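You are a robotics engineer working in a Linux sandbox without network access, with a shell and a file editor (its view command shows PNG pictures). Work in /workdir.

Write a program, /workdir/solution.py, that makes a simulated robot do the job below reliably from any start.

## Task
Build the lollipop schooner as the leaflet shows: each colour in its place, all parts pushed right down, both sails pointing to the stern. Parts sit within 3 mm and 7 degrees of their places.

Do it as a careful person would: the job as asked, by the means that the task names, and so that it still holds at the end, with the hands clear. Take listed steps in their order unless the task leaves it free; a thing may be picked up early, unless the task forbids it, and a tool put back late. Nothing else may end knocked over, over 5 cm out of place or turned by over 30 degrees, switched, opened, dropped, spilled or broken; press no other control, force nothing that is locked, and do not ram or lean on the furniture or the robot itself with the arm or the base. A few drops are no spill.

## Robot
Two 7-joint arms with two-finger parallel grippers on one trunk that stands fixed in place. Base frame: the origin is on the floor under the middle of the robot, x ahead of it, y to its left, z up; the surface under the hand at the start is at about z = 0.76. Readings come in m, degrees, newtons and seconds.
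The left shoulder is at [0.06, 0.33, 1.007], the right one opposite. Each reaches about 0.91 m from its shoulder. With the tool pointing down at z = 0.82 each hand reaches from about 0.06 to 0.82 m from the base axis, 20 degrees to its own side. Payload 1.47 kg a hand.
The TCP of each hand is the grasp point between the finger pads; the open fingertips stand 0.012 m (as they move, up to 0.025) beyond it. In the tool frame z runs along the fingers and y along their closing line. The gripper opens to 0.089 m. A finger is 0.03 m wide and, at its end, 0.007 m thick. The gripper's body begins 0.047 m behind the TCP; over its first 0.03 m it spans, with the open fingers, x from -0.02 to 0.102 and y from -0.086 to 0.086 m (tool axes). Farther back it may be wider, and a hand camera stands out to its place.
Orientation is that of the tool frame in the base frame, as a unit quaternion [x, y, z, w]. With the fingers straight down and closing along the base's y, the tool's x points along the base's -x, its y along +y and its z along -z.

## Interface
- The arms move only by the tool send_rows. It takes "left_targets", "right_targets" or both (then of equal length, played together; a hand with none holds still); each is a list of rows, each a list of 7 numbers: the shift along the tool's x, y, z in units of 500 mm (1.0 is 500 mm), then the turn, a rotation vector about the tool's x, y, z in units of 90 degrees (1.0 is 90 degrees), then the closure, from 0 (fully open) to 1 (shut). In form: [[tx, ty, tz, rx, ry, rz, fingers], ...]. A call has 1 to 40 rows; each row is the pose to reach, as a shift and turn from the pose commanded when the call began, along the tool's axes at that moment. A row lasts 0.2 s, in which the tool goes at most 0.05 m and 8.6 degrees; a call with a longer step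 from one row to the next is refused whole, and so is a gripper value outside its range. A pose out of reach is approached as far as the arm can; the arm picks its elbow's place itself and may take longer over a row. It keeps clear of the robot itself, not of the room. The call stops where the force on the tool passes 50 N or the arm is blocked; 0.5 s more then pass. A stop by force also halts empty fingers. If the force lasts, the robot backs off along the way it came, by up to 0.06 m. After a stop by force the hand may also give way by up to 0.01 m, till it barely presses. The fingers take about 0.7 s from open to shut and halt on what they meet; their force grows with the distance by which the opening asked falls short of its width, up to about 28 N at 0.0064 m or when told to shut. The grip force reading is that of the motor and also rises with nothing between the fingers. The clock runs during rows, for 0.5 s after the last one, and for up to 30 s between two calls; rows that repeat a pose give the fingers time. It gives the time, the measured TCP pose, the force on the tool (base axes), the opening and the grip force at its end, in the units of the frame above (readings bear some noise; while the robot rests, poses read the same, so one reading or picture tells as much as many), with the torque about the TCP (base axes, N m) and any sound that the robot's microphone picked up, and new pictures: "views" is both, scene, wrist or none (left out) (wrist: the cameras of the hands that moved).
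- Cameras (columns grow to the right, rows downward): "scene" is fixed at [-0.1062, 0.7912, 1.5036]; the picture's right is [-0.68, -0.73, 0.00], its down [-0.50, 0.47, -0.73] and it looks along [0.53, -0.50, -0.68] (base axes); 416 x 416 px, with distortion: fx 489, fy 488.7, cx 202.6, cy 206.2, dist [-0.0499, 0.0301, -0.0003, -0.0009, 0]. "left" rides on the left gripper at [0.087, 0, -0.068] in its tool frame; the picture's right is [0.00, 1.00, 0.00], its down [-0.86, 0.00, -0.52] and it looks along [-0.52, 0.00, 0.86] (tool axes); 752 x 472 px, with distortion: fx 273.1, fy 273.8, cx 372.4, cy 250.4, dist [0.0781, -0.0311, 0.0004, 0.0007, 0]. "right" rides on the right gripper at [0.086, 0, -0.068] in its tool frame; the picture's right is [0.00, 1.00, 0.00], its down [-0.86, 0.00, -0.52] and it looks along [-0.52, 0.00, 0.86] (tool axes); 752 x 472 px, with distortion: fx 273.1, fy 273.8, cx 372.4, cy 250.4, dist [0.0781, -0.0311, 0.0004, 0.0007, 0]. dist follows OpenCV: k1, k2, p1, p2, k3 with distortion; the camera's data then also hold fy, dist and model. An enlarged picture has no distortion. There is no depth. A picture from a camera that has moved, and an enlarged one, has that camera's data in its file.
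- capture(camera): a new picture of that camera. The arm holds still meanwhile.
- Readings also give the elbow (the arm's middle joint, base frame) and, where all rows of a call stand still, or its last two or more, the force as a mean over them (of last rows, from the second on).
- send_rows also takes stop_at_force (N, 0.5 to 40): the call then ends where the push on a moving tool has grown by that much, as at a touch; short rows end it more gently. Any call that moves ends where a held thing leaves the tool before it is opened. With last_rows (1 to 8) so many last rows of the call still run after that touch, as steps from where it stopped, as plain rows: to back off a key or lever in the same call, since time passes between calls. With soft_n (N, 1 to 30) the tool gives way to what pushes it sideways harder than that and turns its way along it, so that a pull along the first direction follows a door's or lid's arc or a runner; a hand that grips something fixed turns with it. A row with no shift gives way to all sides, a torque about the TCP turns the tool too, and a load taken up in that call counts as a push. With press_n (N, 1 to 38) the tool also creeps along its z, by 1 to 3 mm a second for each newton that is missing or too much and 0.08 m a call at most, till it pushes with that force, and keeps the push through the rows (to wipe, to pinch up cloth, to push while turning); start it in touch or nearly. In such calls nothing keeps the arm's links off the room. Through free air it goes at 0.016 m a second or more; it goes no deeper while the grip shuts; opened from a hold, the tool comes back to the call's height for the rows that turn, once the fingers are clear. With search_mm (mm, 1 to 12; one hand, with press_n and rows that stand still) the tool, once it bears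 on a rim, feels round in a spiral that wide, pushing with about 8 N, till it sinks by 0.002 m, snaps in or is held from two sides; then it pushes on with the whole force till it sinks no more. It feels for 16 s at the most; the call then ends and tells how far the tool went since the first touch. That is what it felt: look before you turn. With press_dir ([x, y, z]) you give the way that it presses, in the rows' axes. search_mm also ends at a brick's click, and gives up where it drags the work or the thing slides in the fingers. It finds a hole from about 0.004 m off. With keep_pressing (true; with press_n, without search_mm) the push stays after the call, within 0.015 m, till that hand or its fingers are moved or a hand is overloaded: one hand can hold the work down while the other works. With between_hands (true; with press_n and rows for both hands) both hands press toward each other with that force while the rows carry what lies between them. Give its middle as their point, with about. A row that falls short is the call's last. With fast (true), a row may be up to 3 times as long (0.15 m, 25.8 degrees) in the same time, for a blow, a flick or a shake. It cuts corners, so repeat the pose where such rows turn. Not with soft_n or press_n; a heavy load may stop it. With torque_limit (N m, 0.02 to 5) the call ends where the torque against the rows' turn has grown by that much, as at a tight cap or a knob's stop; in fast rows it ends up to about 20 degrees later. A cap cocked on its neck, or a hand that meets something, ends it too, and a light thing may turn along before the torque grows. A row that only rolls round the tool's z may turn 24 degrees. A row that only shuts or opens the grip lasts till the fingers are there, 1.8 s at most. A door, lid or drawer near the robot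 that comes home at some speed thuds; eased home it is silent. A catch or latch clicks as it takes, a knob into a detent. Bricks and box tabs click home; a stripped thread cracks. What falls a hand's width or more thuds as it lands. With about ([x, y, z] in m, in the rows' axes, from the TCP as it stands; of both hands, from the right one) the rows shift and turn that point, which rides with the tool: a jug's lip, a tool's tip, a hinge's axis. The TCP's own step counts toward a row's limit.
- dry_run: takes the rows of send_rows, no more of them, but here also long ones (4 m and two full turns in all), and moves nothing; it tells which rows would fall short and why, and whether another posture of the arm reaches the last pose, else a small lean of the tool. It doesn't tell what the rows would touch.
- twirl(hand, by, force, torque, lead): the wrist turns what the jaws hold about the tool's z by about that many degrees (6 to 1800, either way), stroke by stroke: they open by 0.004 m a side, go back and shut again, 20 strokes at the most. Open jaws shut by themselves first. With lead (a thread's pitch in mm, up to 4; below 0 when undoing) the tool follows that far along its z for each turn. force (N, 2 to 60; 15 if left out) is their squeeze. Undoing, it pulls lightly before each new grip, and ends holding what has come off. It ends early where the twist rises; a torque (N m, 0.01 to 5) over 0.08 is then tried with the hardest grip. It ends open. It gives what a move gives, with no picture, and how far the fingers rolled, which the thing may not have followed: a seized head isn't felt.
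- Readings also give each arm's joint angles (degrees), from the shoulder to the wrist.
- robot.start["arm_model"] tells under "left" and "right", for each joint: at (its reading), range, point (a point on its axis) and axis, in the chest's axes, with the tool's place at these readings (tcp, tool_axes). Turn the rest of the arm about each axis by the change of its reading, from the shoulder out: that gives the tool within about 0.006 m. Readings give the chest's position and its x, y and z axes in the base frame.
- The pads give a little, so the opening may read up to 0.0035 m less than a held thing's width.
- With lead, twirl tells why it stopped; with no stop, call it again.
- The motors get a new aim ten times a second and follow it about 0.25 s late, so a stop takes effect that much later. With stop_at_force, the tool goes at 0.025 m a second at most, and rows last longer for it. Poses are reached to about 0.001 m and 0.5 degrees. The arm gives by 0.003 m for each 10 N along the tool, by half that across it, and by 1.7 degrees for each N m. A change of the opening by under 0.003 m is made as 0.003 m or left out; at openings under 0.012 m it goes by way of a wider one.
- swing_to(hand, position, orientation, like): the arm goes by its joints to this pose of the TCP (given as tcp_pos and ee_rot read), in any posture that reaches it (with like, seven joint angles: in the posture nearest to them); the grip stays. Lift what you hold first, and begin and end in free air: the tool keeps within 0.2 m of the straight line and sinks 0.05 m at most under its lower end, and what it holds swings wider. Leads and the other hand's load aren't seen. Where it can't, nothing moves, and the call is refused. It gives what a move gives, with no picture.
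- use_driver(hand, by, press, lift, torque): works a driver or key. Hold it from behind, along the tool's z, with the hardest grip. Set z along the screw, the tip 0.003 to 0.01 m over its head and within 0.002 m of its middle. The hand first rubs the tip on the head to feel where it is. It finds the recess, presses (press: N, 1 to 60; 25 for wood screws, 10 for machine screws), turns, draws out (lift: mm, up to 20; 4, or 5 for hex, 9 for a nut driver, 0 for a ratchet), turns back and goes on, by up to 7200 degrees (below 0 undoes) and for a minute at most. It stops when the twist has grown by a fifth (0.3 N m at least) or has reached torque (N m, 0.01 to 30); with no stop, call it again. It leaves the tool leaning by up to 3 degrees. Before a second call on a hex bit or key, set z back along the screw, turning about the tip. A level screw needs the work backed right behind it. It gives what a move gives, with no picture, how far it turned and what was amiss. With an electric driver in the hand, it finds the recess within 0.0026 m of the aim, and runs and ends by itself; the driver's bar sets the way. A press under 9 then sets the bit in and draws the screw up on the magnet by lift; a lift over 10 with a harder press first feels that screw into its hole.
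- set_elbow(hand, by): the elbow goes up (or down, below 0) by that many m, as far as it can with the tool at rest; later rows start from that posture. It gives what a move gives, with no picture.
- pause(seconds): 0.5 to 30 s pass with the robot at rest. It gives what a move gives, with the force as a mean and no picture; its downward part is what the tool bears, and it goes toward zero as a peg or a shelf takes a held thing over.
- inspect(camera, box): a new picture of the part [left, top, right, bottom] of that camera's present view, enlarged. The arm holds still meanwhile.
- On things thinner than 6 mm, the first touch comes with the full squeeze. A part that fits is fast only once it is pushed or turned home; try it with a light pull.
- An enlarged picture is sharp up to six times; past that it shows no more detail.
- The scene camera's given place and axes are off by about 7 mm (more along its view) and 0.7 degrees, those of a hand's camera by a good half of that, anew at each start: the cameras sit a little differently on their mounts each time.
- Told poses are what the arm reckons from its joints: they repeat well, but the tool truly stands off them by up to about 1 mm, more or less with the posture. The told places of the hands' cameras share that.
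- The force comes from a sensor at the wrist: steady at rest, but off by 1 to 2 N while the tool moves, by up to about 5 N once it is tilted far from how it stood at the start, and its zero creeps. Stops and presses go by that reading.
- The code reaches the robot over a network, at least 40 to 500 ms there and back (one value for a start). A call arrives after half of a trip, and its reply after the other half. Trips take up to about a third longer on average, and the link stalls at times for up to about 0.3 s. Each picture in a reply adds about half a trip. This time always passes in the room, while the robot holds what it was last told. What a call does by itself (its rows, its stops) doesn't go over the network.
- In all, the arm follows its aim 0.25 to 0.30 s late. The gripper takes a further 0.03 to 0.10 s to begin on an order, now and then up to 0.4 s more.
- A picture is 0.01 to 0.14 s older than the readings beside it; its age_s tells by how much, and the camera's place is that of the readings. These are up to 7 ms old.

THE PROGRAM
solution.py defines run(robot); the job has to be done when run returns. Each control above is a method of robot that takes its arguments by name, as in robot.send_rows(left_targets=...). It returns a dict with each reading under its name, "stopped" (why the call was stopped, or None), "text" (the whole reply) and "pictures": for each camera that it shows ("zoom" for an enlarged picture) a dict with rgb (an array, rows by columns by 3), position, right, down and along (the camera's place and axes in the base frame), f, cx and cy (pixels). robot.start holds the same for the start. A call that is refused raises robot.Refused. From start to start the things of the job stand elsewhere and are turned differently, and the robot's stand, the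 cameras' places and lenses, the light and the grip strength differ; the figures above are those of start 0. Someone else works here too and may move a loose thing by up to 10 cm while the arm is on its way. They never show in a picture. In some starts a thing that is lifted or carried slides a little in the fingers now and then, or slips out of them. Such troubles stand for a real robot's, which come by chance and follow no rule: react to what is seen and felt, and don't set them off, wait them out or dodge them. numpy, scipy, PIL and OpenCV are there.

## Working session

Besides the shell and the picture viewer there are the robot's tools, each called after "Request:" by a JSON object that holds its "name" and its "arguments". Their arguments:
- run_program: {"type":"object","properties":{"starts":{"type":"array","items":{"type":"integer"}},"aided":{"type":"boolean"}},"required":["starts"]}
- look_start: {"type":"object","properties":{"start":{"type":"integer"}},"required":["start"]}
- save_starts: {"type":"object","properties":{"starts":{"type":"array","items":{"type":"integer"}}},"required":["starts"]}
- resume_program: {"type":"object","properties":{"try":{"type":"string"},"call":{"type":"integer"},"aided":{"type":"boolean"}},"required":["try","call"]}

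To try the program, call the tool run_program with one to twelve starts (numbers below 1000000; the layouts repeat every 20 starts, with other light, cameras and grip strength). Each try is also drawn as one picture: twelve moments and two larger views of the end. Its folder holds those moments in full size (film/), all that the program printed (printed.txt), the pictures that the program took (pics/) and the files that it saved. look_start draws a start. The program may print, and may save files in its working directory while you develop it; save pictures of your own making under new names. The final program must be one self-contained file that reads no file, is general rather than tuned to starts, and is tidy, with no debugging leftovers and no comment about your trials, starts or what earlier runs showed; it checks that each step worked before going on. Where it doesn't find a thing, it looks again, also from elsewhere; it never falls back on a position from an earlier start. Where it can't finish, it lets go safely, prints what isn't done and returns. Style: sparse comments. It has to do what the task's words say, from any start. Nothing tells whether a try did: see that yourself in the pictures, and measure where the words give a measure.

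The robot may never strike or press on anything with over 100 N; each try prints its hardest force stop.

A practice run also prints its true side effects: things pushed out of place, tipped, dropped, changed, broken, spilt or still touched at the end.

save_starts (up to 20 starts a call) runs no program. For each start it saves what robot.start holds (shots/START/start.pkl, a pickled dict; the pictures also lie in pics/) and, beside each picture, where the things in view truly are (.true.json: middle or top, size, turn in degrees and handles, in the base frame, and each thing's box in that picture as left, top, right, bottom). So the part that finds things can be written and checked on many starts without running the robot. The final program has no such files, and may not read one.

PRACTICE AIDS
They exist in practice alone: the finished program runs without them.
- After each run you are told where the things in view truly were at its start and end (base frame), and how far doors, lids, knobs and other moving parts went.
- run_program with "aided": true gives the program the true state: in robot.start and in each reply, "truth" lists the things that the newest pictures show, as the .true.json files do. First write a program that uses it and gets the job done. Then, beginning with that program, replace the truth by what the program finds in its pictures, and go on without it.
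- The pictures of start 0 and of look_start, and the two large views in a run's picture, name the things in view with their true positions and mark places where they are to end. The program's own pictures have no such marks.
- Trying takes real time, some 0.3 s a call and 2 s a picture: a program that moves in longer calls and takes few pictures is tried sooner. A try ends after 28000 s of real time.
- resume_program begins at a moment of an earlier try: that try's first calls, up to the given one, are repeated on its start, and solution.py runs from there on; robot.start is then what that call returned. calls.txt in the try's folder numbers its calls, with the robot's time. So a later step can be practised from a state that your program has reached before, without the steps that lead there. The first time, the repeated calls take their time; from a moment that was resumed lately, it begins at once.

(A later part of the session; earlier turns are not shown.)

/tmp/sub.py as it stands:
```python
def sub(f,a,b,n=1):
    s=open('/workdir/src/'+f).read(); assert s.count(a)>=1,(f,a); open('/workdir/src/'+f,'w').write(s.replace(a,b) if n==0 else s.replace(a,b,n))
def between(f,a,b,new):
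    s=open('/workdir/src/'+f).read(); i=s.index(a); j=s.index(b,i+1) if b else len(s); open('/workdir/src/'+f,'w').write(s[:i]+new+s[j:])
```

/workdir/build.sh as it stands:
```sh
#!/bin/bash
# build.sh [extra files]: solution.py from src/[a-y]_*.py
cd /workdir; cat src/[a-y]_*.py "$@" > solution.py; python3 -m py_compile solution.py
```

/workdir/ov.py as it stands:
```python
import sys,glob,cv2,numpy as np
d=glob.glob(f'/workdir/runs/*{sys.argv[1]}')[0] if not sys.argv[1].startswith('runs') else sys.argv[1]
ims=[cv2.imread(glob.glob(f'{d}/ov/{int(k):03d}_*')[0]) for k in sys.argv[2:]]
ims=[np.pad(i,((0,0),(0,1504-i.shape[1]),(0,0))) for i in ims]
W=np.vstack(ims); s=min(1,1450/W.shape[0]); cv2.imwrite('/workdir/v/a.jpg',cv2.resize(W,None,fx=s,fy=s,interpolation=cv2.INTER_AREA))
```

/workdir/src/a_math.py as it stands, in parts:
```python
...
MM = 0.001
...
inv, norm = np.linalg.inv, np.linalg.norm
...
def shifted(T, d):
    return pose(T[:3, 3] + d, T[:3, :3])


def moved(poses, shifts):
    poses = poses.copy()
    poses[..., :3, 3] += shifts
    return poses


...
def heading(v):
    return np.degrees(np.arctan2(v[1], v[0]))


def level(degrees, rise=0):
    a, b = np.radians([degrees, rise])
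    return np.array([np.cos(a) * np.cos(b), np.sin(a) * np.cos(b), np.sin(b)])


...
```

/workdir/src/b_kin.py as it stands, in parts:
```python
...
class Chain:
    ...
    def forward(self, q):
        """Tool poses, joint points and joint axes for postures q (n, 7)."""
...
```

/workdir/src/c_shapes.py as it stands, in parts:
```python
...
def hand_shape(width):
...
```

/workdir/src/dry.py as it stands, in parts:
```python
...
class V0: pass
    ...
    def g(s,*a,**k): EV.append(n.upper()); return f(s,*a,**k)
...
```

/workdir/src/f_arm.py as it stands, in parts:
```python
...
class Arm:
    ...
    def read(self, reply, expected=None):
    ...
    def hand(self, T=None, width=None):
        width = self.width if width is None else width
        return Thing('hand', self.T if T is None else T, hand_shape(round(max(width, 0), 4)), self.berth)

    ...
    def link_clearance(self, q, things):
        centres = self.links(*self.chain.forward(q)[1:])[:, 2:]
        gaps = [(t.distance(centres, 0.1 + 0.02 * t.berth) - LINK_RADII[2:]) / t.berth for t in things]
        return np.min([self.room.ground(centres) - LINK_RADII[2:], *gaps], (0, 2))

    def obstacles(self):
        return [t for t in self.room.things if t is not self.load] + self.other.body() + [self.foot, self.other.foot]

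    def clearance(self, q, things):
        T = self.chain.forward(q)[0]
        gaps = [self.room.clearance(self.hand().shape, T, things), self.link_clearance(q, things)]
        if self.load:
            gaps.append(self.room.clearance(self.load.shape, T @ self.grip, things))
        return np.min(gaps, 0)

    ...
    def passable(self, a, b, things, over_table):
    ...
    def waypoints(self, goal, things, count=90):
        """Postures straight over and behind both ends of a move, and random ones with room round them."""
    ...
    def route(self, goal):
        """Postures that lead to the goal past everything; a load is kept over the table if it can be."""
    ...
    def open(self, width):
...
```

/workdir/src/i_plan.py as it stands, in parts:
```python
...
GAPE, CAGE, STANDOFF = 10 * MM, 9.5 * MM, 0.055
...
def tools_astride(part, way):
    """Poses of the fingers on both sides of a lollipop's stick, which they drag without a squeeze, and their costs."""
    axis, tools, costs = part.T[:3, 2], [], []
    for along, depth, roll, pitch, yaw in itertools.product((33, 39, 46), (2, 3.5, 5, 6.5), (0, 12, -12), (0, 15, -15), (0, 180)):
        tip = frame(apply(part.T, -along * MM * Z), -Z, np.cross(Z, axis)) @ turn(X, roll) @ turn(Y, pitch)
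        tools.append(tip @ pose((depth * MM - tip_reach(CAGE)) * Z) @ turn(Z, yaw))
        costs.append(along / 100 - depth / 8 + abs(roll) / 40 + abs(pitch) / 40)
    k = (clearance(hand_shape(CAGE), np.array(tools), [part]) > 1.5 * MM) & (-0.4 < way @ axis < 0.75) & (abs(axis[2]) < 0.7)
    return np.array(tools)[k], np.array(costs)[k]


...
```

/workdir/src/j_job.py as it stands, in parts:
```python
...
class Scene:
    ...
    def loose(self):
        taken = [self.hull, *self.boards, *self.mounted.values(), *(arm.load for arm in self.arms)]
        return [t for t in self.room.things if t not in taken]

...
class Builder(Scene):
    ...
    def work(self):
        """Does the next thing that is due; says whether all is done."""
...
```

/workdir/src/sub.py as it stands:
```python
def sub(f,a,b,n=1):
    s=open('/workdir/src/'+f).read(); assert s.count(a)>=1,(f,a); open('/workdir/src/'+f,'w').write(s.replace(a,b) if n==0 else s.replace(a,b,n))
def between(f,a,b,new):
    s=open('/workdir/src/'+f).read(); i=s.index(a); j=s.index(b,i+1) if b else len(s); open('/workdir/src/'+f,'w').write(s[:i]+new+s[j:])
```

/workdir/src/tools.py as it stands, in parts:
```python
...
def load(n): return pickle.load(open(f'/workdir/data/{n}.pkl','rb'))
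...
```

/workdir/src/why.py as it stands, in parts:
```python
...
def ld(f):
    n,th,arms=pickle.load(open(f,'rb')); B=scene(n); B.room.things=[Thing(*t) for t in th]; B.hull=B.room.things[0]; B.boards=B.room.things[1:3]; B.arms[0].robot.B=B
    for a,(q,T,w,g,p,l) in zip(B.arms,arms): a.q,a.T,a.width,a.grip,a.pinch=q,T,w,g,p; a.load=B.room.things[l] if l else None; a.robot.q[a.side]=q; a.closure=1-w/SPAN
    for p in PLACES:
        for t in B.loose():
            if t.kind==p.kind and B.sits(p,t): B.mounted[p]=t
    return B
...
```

```bash
cd /workdir; export OMP_NUM_THREADS=1 OPENBLAS_NUM_THREADS=1; ls /tmp/dry23_* /tmp/dry24_*; cat > /tmp/t23.py <<'E'
exec(open('/workdir/src/why.py').read().split("for f in sys.argv")[0])
B=ld(sys.argv[1])
for t in B.room.things[:3]+B.loose(): print(t.kind,(t.T[:3,3]*1e3).round(),round(heading(t.T[:,0])),t.T[:3,2].round(2), (inv(B.boards[0].T)@t.T)[:3,3]*1e3)
for a in B.arms: print(a.side,np.degrees(a.q).round(),a.T[:3,3]*1e3,a.load and a.load.kind)
part=[t for t in B.loose() if 'lolli' in t.kind][0]; room=B.room; others=[t for t in room.things if t is not part]
for ang in range(0,360,30):
    way=level(ang); s=''
    ok=all(room.clearance(part.shape,shifted(part.T,d*way+3*MM*Z)[None],others,MM)[0]>0 for d in (0.003,0.006,0.012))
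    for w,f in ((CAGE,tools_astride),(0,tools_behind)):
        tools,c=f(part,way); g=np.min([room.clearance(hand_shape(w),moved(tools,d),others,4*MM) for d in (0*Z,0.015*way,0.025*Z)],0) if len(c) else np.zeros(1)
        s+=f' {len(c)} best {g.max()*1e3:.1f}'
    print(ang,ok,s)
E
python3 /tmp/t23.py $(ls /tmp/dry23_* | tail -1); python3 /tmp/t23.py $(ls /tmp/dry24_* | head -1) | head -14
```

```text
/tmp/dry23_10.pkl
/tmp/dry23_8.pkl
/tmp/dry23_9.pkl
/tmp/dry24_5.pkl
/tmp/dry24_6.pkl
/tmp/dry24_7.pkl
hull [515. 225. 810.] -95 [0. 0. 1.] [ 54.1 339.8  40.7]
lollipop board [ 461. -114.  769.] 0 [ 0. -0.  1.] [0. 0. 0.]
rigging board [453. 511. 769.] -2 [0. 0. 1.] [ -7.3 625.8  -0.6]
red lollipop [471.  79. 773.] -129 [-0.8  0.6 -0. ] [ 10.3 193.6   4.1]
white sail [460. 412. 770.] -92 [0. 0. 1.] [ -0.7 526.1   0.5]
yellow pennant [475. 654. 766.] 0 [-0.   1.   0.1] [ 14.8 768.5  -3.4]
red sail [525. 409. 770.] -92 [-0.  0.  1.] [ 64.3 523.4   0.2]
blue pennant [492. 598. 769.] -24 [ 0. -0.  1.] [ 31.9 712.4  -1. ]
left [ 33.  12.  11.  94. -27.  95. -50.] [ 469.2  104.2 1034.5] None
right [  69.   28.    1.  119. -115.   59.   -5.] [413.3 182.1 874.4] None
0 False  0 best 0.0 384 best 4.0
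30 False  216 best 0.0 384 best 4.0
60 False  216 best 0.0 384 best 4.0
90 False  216 best 0.0 384 best 4.0
120 False  0 best 0.0 384 best 2.0
150 False  0 best 0.0 384 best 0.7
180 True  0 best 0.0 384 best 0.0
210 True  216 best 0.0 384 best 0.0
240 True  216 best 0.0 384 best 0.0
270 True  0 best 0.0 384 best 0.0
300 False  0 best 0.0 380 best 2.0
330 False  0 best 0.0 382 best 4.0
hull [477. 288. 810.] -92 [0. 0. 1.] [ 14.3 354.1  40.8]
lollipop board [462. -66. 769.] 0 [ 0. -0.  1.] [0. 0. 0.]
rigging board [462. 565. 769.] 0 [0. 0. 1.] [ -0.  631.3  -0.5]
teal lollipop [ 552. -217.  774.] 132 [-0.7 -0.7  0. ] [  89.8 -151.     5. ]
red lollipop [488.  16. 783.] -25 [-0.4 -0.9 -0. ] [26.4 82.1 13.6]
red lollipop [ 495. -104.  783.] 164 [ 0.3  1.  -0. ] [ 32.7 -37.3  13.6]
teal lollipop [553. -39. 810.] 29 [-0.6 -0.2  0.8] [90.6 27.4 41. ]
white sail [473. 465. 770.] -90 [-0.  0.  1.] [ 10.8 531.4   0.7]
yellow pennant [460. 592. 769.] -80 [-0. -0.  1.] [ -2.8 658.   -0.7]
blue pennant [410. 663. 768.] -148 [ 0. -0.  1.] [-52.9 729.7  -1.5]
red sail [538. 464. 769.] -90 [-0.  0.  1.] [ 75.7 530.8  -0.2]
left [ 15. -16.  -2. 134.  13.  53. -56.] [466.1 199.7 987.4] None
right [ -31.  -25.    1.  116.    0.   89. -120.] [ 360.1 -500.  1120. ] None
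0 True  0 best 0.0 384 best 4.0
```

```bash
cd /workdir; python3 ov.py 027_start23 38
```

```text
(no output)
```

View /workdir/v/a.jpg

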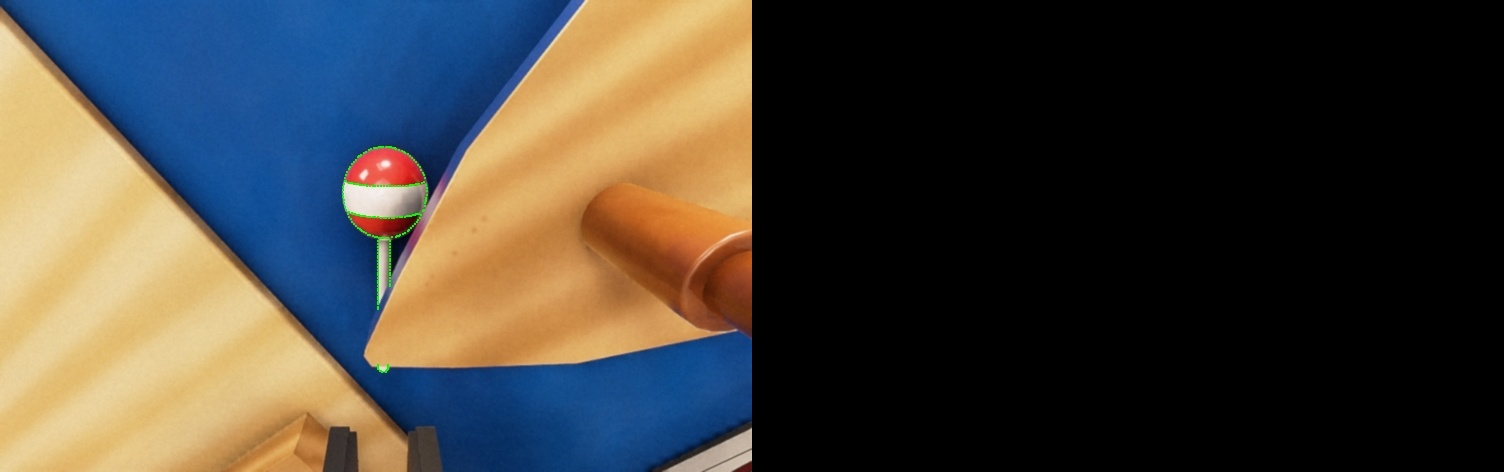

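```bash
cd /workdir; export OMP_NUM_THREADS=1 OPENBLAS_NUM_THREADS=1; python3 - <<'E'
exec(open('/workdir/src/sub.py').read())
sub('i_plan.py',"itertools.product((33, 39, 46), (2, 3.5, 5, 6.5), (0, 12, -12), (0, 15, -15), (0, 180)):","itertools.product(range(33, 70, 7), (-1, 0.5, 2, 3.5, 5), (0, 10, -10), (0, 10, -10), (0, 180)):")
E
./build.sh; python3 /tmp/t23.py /tmp/dry23_10.pkl | tail -12; cat > /tmp/t24.py <<'E'
exec(open('/workdir/src/why.py').read().split("for f in sys.argv")[0])
B=ld('/tmp/dry24_5.pkl')
def travel(a,q):
    th=a.obstacles(); print(a.side,np.degrees(a.q).round(),np.degrees(q).round(),a.width)
    for qq in (a.q,q):
        T=a.chain.forward(qq)[0]; print('  tcp',T[0,:3,3]*1e3,'z',T[0,:3,2],'hand',[(t.kind,g) for t in th if (g:=B.room.clearance(a.hand().shape,T,[t])[0]*1e3)<19],'links',a.link_clearance([qq],th)*1e3)
    print((a.clearance(np.linspace(a.q,q,25),th)*1e3).round()); V=a.waypoints(q,th); print(len(V),[a.passable(v,q,th,False) for v in V[:16]],[a.passable(a.q,v,th,False) for v in V[:16]],len(a.route(q)))
    sys.exit()
Arm.travel=travel
B.work()
E
python3 /tmp/t24.py
```

```text
0 False  0 best 0.0 384 best 4.0
30 False  540 best 4.0 384 best 4.0
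60 False  540 best 4.0 384 best 4.0
90 False  540 best 3.0 384 best 4.0
120 False  0 best 0.0 384 best 2.0
150 False  0 best 0.0 384 best 0.7
180 True  0 best 0.0 384 best 0.0
210 True  540 best 4.0 384 best 0.0
240 True  540 best 4.0 384 best 0.0
270 True  0 best 0.0 384 best 0.0
300 False  0 best 0.0 380 best 2.0
330 False  0 best 0.0 382 best 4.0
left [ 15. -16.  -2. 134.  13.  53. -56.] [-157.  -88.  -93.   75. -116.  143.  150.] 0.03600000000000001
  tcp [466.  199.7 987.4] z [ 0.1 -0.2 -1. ] hand [('mast', np.float64(14.964085432500429))] links [23.1]
  tcp [462.2 -35.8 826.2] z [ 0.4  0.8 -0.5] hand [('lollipop board', np.float64(14.170040903861334))] links [14.9]
[ 15.  20.  20.  20.  20.  20.  20.  20.  20.  20.  20.  20.  20.  20.  20.  20.  20.  20.  14.  -5. -19. -36.  -7.   8.  14.]
61 [np.False_, np.False_, np.False_, np.False_, np.False_, np.False_, np.False_, np.False_, np.False_, np.False_, np.False_, np.False_, np.False_, np.False_, np.False_, np.False_] [np.True_, np.True_, np.True_, np.True_, np.True_, np.True_, np.True_, np.True_, np.False_, np.True_, np.True_, np.True_, np.False_, np.True_, np.False_, np.True_] 0
```

```bash
cd /workdir && ls && wc -l src/*.py && cat build.sh dr.sh lg.sh tr.sh
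```

```text
__pycache__
bb.sh
build.sh
data
dd.sh
dr.sh
lg.sh
ov.py
pics
pp.sh
runs
shots
solution.py
src
start0
tr.sh
v
   115 src/a_math.py
   100 src/b_kin.py
    21 src/blocked.py
   294 src/c_shapes.py
    12 src/cal.py
    11 src/close.py
    14 src/close0.py
   233 src/d_vision.py
    24 src/det.py
    35 src/dev0.py
    47 src/dev1.py
    27 src/dev2.py
    52 src/dev_collect.py
    48 src/dry.py
    53 src/e_room.py
   327 src/f_arm.py
    68 src/g_find.py
    37 src/gather.py
    33 src/gmm.py
   225 src/h_search.py
   338 src/i_plan.py
   650 src/j_job.py
    22 src/label.py
     7 src/lg.py
    29 src/meas.py
    23 src/mock.py
    21 src/plan0.py
    64 src/shapefit.py
    11 src/sheet.py
    17 src/st.py
     4 src/sub.py
    57 src/tools.py
    16 src/why.py
   124 src/zdev.py
  3159 total
#!/bin/bash
# build.sh [extra files]: solution.py from src/[a-y]_*.py
cd /workdir; cat src/[a-y]_*.py "$@" > solution.py; python3 -m py_compile solution.py
export OMP_NUM_THREADS=1 OPENBLAS_NUM_THREADS=1; cd /workdir
python3 src/dry.py $1 > /tmp/dr1.txt 2>&1 & python3 src/dry.py $2 > /tmp/dr2.txt 2>&1; wait; cat /tmp/dr1.txt /tmp/dr2.txt | cut -c1-420
# lg.sh RUN [grep -v pattern]: short log
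grep -v 'survey\|fit[0-9]* search\|> see_load\|< see_load\|> close_on\|> let_go\|> park\|< pick\|> lower\|> plan' runs/*$1/log.txt | sed 's/stopped in row \([0-9]*\) ([a-z]* hand): the force on the tool changed.*/force row \1/; s/; the commanded pose.*//; s/ cpu [0-9]$//; s/  */ /g' | cut -c1-170
# tr.sh RUN [before] [after]: log round troubles
bash lg.sh $1 | grep -v ' hull sup\|< insert\|> insert\|> verify\|> pick\|< plan\|park True\|fit[0-9]* look_over\|check_all\|< lower True\|< verify' | cut -c1-130 | grep -B${2:-7} -A${3:-2} 'FLIP\|TROUBLE\|CRASH\|SHUT\|BACKOUT\|REFUSED'
```

```bash
cd /workdir && cat src/f_arm.py
```

```text
# ---------------------------------------------------------------- arms

SPAN, BALL = 0.0888, 26 * MM
LINK_RADII = np.array([0.085, 0.08, 0.08, 0.09, 0.065, 0.06, 0.06, 0.06, 0.07, 0.055])
MARGIN = 0.012


class Arm:
    def __init__(self, robot, side, room):
        self.robot, self.side, self.room = robot, side, room
        start = robot.start
        self.chain = Chain(start['arm_model'][side], pose(start['chest position'], np.transpose(start['chest axes'])))
        self.other = self.load = self.grip = self.pinch = None
        self.berth = 3.2
        self.foot = Thing('stand', pose(self.chain.shoulder), Shape([Piece(rod(100, -300, 0, sides=12), ANY, True)], 60))
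        self.realm = Thing('stand', self.foot.T, Shape([Piece(rod(120, -300, 330, sides=12), ANY, True)], 60))
        self.read(start)
        self.closure = float(np.clip(1 - self.width / SPAN, 0, 1))
        self.lens = start['pictures'][side]
        self.told_mount = self.mount = inv(self.T) @ camera_pose(self.lens)
        self.balance = np.ones(3, np.float32)

    def read(self, reply, expected=None):
        told = pose(reply[self.side + '_tcp_pos'], Rotation.from_quat(reply[self.side + '_ee_rot']).as_matrix())
        as_expected = expected is not None and np.less(gap(told, expected), (1.5 * MM, 0.4)).all()
        self.T = expected if as_expected else told
        self.q = np.radians(reply[self.side + '_joint angles'])
        self.width = reply[self.side + '_gripper_width']
        self.force, self.squeeze = np.array(reply[self.side + '_ft_force']), reply[self.side + '_finger_force']
        self.carry()

    def carry(self):
        if self.load:
            self.load.T = self.T @ self.grip

    def hold(self, thing):
        self.load, self.grip = thing, thing and inv(self.T) @ thing.T

    # -------- what is in the way

    def links(self, points, axes):
        """Centres of the balls that cover the arm."""
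        shoulder, upper, wrist = points[:, 1], points[:, 2], points[:, 5]
        forearm = [wrist - d * axes[:, 4] for d in (0.32, 0.24, 0.16, 0.08)]
        return np.stack([shoulder, (shoulder + upper) / 2, upper, points[:, 3], *forearm, wrist, points[:, 6]], 1)

    def hand(self, T=None, width=None):
        width = self.width if width is None else width
        return Thing('hand', self.T if T is None else T, hand_shape(round(max(width, 0), 4)), self.berth)

    def body(self, q=None, width=None):
        T, points, axes = self.chain.forward(self.q if q is None else q)
        balls = [Thing('arm', pose(c), ball_shape(r), self.berth) for c, r in zip(self.links(points, axes)[0], LINK_RADII)]
        return balls + [self.hand(None if q is None else T[0], width)]

    def link_clearance(self, q, things):
        centres = self.links(*self.chain.forward(q)[1:])[:, 2:]
        gaps = [(t.distance(centres, 0.1 + 0.02 * t.berth) - LINK_RADII[2:]) / t.berth for t in things]
        return np.min([self.room.ground(centres) - LINK_RADII[2:], *gaps], (0, 2))

    def obstacles(self):
        return [t for t in self.room.things if t is not self.load] + self.other.body() + [self.foot, self.other.foot]

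    def clearance(self, q, things):
        T = self.chain.forward(q)[0]
        gaps = [self.room.clearance(self.hand().shape, T, things), self.link_clearance(q, things)]
        if self.load:
            gaps.append(self.room.clearance(self.load.shape, T @ self.grip, things))
        return np.min(gaps, 0)

    def posture(self, T, things, through=(), near=None):
        """A posture at T from which the poses `through` can be reached in straight lines, and its cost."""
        Q, cost = self.chain.postures(T)
        if near is not None:
            cost = cost + ((Q - near) ** 2) @ [0.12, 0.1, 0.12, 0.1, 0.12, 0.1, 0.03]
        order = np.argsort(cost)[:60]
        if len(order):
            order = order[self.link_clearance(Q[order], things) > MARGIN + 3 * MM][:24:2]
        if len(order):
            Q, cost = Q[order], cost[order]
            for target in through:
                ends, ok = self.chain.track(np.tile(target, (len(Q), 1, 1)), Q)
                ok &= self.link_clearance(ends, things) > MARGIN / 2
                cost = cost + np.where(ok, np.maximum(0, self.chain.strain(ends) - self.chain.strain(Q)), np.inf)
            if np.isfinite(cost.min()):
                return Q[cost.argmin()], cost.min()
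        return (None, np.inf) if near is None else self.posture(T, things, through)

    def passable(self, a, b, things, over_table):
        T = self.chain.forward(np.linspace(a, b, 9))[0]
        if over_table and T[:, 0, 3].min() < min(self.room.front + 0.04, T[0, 0, 3] - 0.01, T[-1, 0, 3] - 0.01):
            return False
        length = norm(np.diff(apply(T, [[0, 0, 0.12], [0.11, 0, -0.08], [0, 0, -0.25]]), axis=0), axis=2).max(1).sum()
        share = np.linspace(0, 1, int(length / 0.015) + 2)
        gaps = self.clearance(a + share[:, None] * (b - a), things)
        first, last = gaps[[0, -1]] - 0.2 * np.abs(gaps[[0, -1]])
        quick, slow = (np.minimum(first + slope * share * length, last + slope * (1 - share) * length) for slope in (0.15, 0.04))
        return (gaps >= np.minimum(quick, np.clip(slow, MARGIN / 2, MARGIN))).all()

    def waypoints(self, goal, things, count=90):
        """Postures straight over and behind both ends of a move, and random ones with room round them."""
        ends = self.chain.forward([self.q, goal])[0]
        exits = np.array([shifted(T, d * way) for T in ends for way in (Z, -T[:3, 2]) for d in (0.04, 0.08, 0.13, 0.19)])
        share = np.clip(RNG.uniform(-0.3, 1.3, (count, 1)), 0, 1)
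        seeds = self.q + share * (goal - self.q) + RNG.normal(size=(count, 7)) * (0.08 + 1.2 * share * (1 - share))
        poses = self.chain.forward(seeds)[0]
        shifts = RNG.random((count, 1)) * (ends[0, :3, 3] + share * (ends[1] - ends[0])[:3, 3] - poses[:, :3, 3])
        shifts += RNG.uniform(0.03, 0.28, (count, 1)) * (Z + 0.35 * RNG.normal(size=(count, 3)))
        Q = self.chain.track(np.vstack([exits, moved(poses, shifts)]), np.vstack([np.repeat([self.q, goal], 8, 0), seeds]))[0]
        need = np.where(np.arange(len(Q)) < len(exits), 0.8 * self.clearance([self.q, goal], things).min(), np.inf)
        return Q[np.isfinite(self.chain.strain(Q)) & (self.clearance(Q, things) > np.clip(need, 2 * MM, 1.3 * MARGIN))]

    def route(self, goal):
        """Postures that lead to the goal past everything; a load is kept over the table if it can be."""
        things = self.obstacles()
        if self.passable(self.q, goal, things, bool(self.load)):
            return [goal]
        for over_table in (bool(self.load), False):
            nodes = np.vstack([self.q, goal, self.waypoints(goal, things)])
            marks = np.hstack([self.chain.forward(nodes)[0][:, :3, 3], 0.08 * nodes])
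            lengths, known = norm(marks - marks[:, None], axis=2) ** 1.5 + 0.02, set()
            lengths[0, 1] = 0.01
            for _ in range(120):
                before, path = dijkstra(lengths, indices=0, return_predecessors=True)[1], [1]
                while path[0] > 0:
                    path.insert(0, before[path[0]])
                if path[0] < 0:
                    break
                for i, j in set(zip(path, path[1:])) - known:
                    if not self.passable(nodes[i], nodes[j], things, over_table):
                        lengths[i, j] = lengths[j, i] = np.inf
                        break
                    known.add((i, j))
                else:
                    return nodes[path[1:]]
        return []

    # -------- moves

    def rows(self, poses, **options):
        """Sends the poses as rows; returns why the call was stopped, if it was."""
        steps = [inv(self.T) @ T for T in poses]
        rows = [[*(D[:3, 3] / 0.5).tolist(), *(rotvec(D[:3, :3]) * 2 / np.pi).tolist(), self.closure] for D in steps]
        reply = self.robot.send_rows(**{self.side + '_targets': rows}, **options)
        self.read(reply, None if reply['stopped'] or 'press_n' in options else poses[-1])
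        return reply['stopped']

    def line(self, *stops, step=0.02, **options):
        poses = []
        for a, b in zip((self.T,) + stops, stops):
            shift, degrees = gap(a, b)
            count = int(max(shift / step, degrees / 6, degrees * 0.001 / step)) + 1
            poses += [blend(a, b, k / count) for k in range(1, count + 1)]
        poses.append(stops[-1])
        for k in range(0, len(poses), 40):
            stopped = self.rows(poses[k:k + 40], **options)
            if stopped:
                return stopped
        return None

    def open(self, width):
        closure = float(np.clip(1 - width / SPAN, 0, 1))
        change = abs(closure - self.closure) * SPAN
        if 0.4 * MM < change < 3.2 * MM:
            self.open(width + 7 * MM)
        if change > 0.4 * MM:
            self.closure = closure
            if self.rows([self.T]):
                self.rows([self.T])

    def shut(self, width):
        """Grips something this wide: a lollipop's ball gently, all else firmly."""
        self.open(width - 2.8 * MM if width == BALL else 0)
        if not self.grasps(width):
            self.rows([self.T] * 3)
        return self.grasps(width)

    def grasps(self, width):
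        return max(width - 4 * MM, 0.2 * width) < self.width < width + 2.5 * MM and self.squeeze > 1

    def swing(self, q, splits=0):
        """Goes straight through joint space, in pieces that the robot takes no detour for; says whether it got there."""
        poses = self.chain.forward(np.linspace(self.q, q, 15))[0]
        T, track = poses[-1], poses[:, :3, 3]
        sag, bow = min(track[0, 2], track[-1, 2]) - track[:, 2].min(), norm(track - np.linspace(track[0], track[-1], 15), axis=1).max()
        if splits < 4 and (np.abs(q - self.q).max() > (1.0 if self.load else 2.2) or sag > 0.035 or bow > 0.15):
            return self.swing((self.q + q) / 2, splits + 1) and self.swing(q, splits + 1)
        try:
            reply = self.robot.swing_to(hand=self.side, position=T[:3, 3].tolist(), like=np.degrees(q).tolist(),
                                        orientation=Rotation.from_matrix(T[:3, :3]).as_quat().tolist())
        except self.robot.Refused:
            if splits < 4:
                return self.swing((self.q + q) / 2, splits + 2) and self.swing(q, splits + 2)
            self.line(*poses[2::2], step=0.005, stop_at_force=8)
            return np.less(gap(self.T, T), (0.01, 3)).all() and np.abs(q - self.q).max() < 0.4
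        self.read(reply)
        if reply['stopped']:
            raise Trouble(f'the {self.side} arm was stopped on its way')
        return True

    def back_out(self):
        """Leaves a tight spot by feel, in the direction with the most room; says whether it moved."""
        things = self.obstacles()
        if self.clearance([self.q], things)[0] > 2 * MM:
            return False
        shifts = 0.05 * unit(np.vstack([Z, -self.T[:3, 2], Z + RNG.normal(size=(40, 3))]))
        poses = np.array([shifted(self.T, share * shift) for shift in shifts for share in (0.1, 0.25, 0.5, 0.75, 1)])
        Q, ok = self.chain.track(poses, np.tile(self.q, (len(poses), 1)))
        gaps = np.where(ok, self.clearance(Q, things), -1).reshape(len(shifts), -1)
        best = np.minimum(gaps, 5 * MM).sum(1).argmax()
        return gaps[best, -1] > 3 * MM and not self.line(shifted(self.T, shifts[best]), step=0.005, stop_at_force=5)

    def reach(self, q):
        """Goes to the posture if there is a clear way. Where the robot balks, the other arm gets a wider berth."""
        path = self.route(q)
        if not len(path) and self.back_out():
            path = self.route(q)
        if all(self.swing(via) for via in path):
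            return len(path) > 0
        self.other.berth = min(self.other.berth + 0.4, 5)
        return False

    def travel(self, q):
        """Goes to the posture, with the other arm out of the way if need be."""
        ahead = self.body(q)
        if self.other.clearance([self.other.q], ahead)[0] > MARGIN and self.reach(q):
            return
        for via in (q, (self.q + q) / 2):
            ahead += self.body(via)
            self.dismiss_other(ahead)
            if self.reach(q):
                return
        raise Trouble(f'no clear way for the {self.side} arm')

    def dismiss_other(self, keep_off=()):
        if not self.other.park(keep_off):
            self.park()
            self.other.park(keep_off)

    def bodies(self, poses):
        """The arm as it will stand at these tool poses, going there in straight lines."""
        Q = self.chain.track(np.array(poses), np.tile(self.q, (len(poses), 1)))[0]
        return [thing for q in Q for thing in self.body(q, self.width + 0.02)]

    def make_room(self, poses):
        ahead = self.bodies(poses)
        if self.other.clearance([self.other.q], ahead)[0] < MARGIN:
            self.other.park(ahead)

    def park(self, keep_off=()):
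        """Goes to its own side, high over the table."""
        sign, things = np.sign(self.chain.shoulder[1]), self.obstacles() + list(keep_off)
        if sign * self.T[1, 3] > 0.48 and self.T[2, 3] > self.room.table + 0.35 and self.clearance([self.q], things)[0] > 1.5 * MARGIN:
            return True
        for places in (((0.36, 0.62, 0.36), (0.36, 0.5, 0.36)), ((0.25, 0.76, 0.4), (0.34, 0.62, 0.5), (0.36, 0.3, 0.46))):
            poses = [frame([x, sign * y, self.room.table + z], -Z, level(a)) for x, y, z in places for a in range(0, 360, 60)]
            options = [self.posture(T, things, near=self.q) for T in poses]
            options = [o for o in options if o[0] is not None and self.clearance([o[0]], things)[0] > 1.3 * MARGIN]
            if any(self.reach(q) for q, _ in sorted(options, key=lambda o: o[1])[:3]):
                return True
        return False

    # -------- pictures

    def camera(self, T=None):
        T = self.T if T is None else T
        return Camera(self.lens, T @ self.mount, [self.hand(T)] + self.other.body())

    def picture(self, points=None):
        """The whole view, or the part of it that holds the points."""
        if points is None:
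            picture = self.robot.capture(camera=self.side)['pictures'][self.side]
        else:
            size, local = self.camera().size, apply(inv(self.T @ self.mount), points)
            local = np.clip(local / np.maximum(local[:, 2:], 1e-3), -1.4, 1.4)
            uv = np.clip(cv2.projectPoints(local, 0 * Z, 0 * Z, *lens_of(self.lens))[0][:, 0], 0, size)
            half = size / 2 * np.clip(((np.ptp(uv, axis=0) + 12) / size).max(), 1 / 6, 1)
            middle = np.clip((uv.min(0) + uv.max(0)) / 2, half, size - half)
            window = np.r_[middle - half, middle + half].astype(int).tolist()
            picture = self.robot.inspect(camera=self.side, box=window)['pictures']['zoom']
        self.T = camera_pose(picture) @ inv(self.told_mount)
        self.carry()
        return View(picture, self.T @ self.mount, [self.hand()] + self.other.body(), self)

    def viewpoints(self, target, distances, penalty):
        """Costs and tool poses for seeing the target, cheapest first; `penalty` rates directions from it to the camera."""
        options = []
        for rise, bearing in itertools.product((20, 32, 45, 58, 72), range(0, 360, 24)):
            way = level(bearing, rise)
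            cost = penalty(way)
            for roll, aim in itertools.product(range(0, 360, 45), (-4, 18)) if cost < 6 else []:
                C = frame(target, -way, -Z) @ turn(Z, roll) @ turn(X, -aim) @ inv(self.mount)
                lean = (angle(C[:3, 2], -Z) / 60) ** 2
                for k, distance in enumerate(distances) if lean < 2 else []:
                    T = shifted(C, way * distance)
                    if 0.25 < norm(T[:3, 3] - 0.25 * T[:3, 2] - self.chain.shoulder) < 0.66:
                        options.append((cost + 0.4 * k + lean + 2 * norm(T[:3, 3] - self.T[:3, 3]), T))
        return sorted(options, key=lambda o: o[0])

    def look_at(self, points, distances, penalty, hiders, keep_off=()):
        """Brings the camera to where it sees the points, if it can."""
        target, things = points.mean(0), self.obstacles() + list(keep_off)
        options = self.viewpoints(target, distances, penalty)

        def hidden(T):
            return 8 * (1 - self.camera(T).sees(points, hiders).mean())

        for _ in range(4):
            away, lowest, best = self.camera().eye - target, 12, None
            if 0.8 * min(distances) < norm(away) < 1.1 * max(distances) and self.clearance([self.q], things)[0] > MARGIN:
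                lowest, best = min((lowest, best), (penalty(unit(away)) + hidden(self.T), self.q), key=lambda o: o[0])
            for k in range(0, len(options), 60):
                batch = [o for o in options[k:k + 60] if o[0] < lowest]
                if not batch:
                    break
                for (cost, T), room in zip(batch, self.room.clearance(self.hand().shape, np.array([T for _, T in batch]), things)):
                    if room > 0.018 and len(self.chain.postures(T, 15)[0]) and (cost := cost + hidden(T)) < lowest:
                        q, strain = self.posture(T, things, near=self.q)
                        if cost + 0.5 * strain < lowest:
                            lowest, best = cost + 0.5 * strain, q
            if best is None or best is self.q or self.reach(best):
                return best is not None
            barred = self.chain.forward(best)[0][0]
            options = [o for o in options if norm((backed(o[1], 0.1) - backed(barred, 0.1))[:3, 3]) > 0.14]
        return False
```

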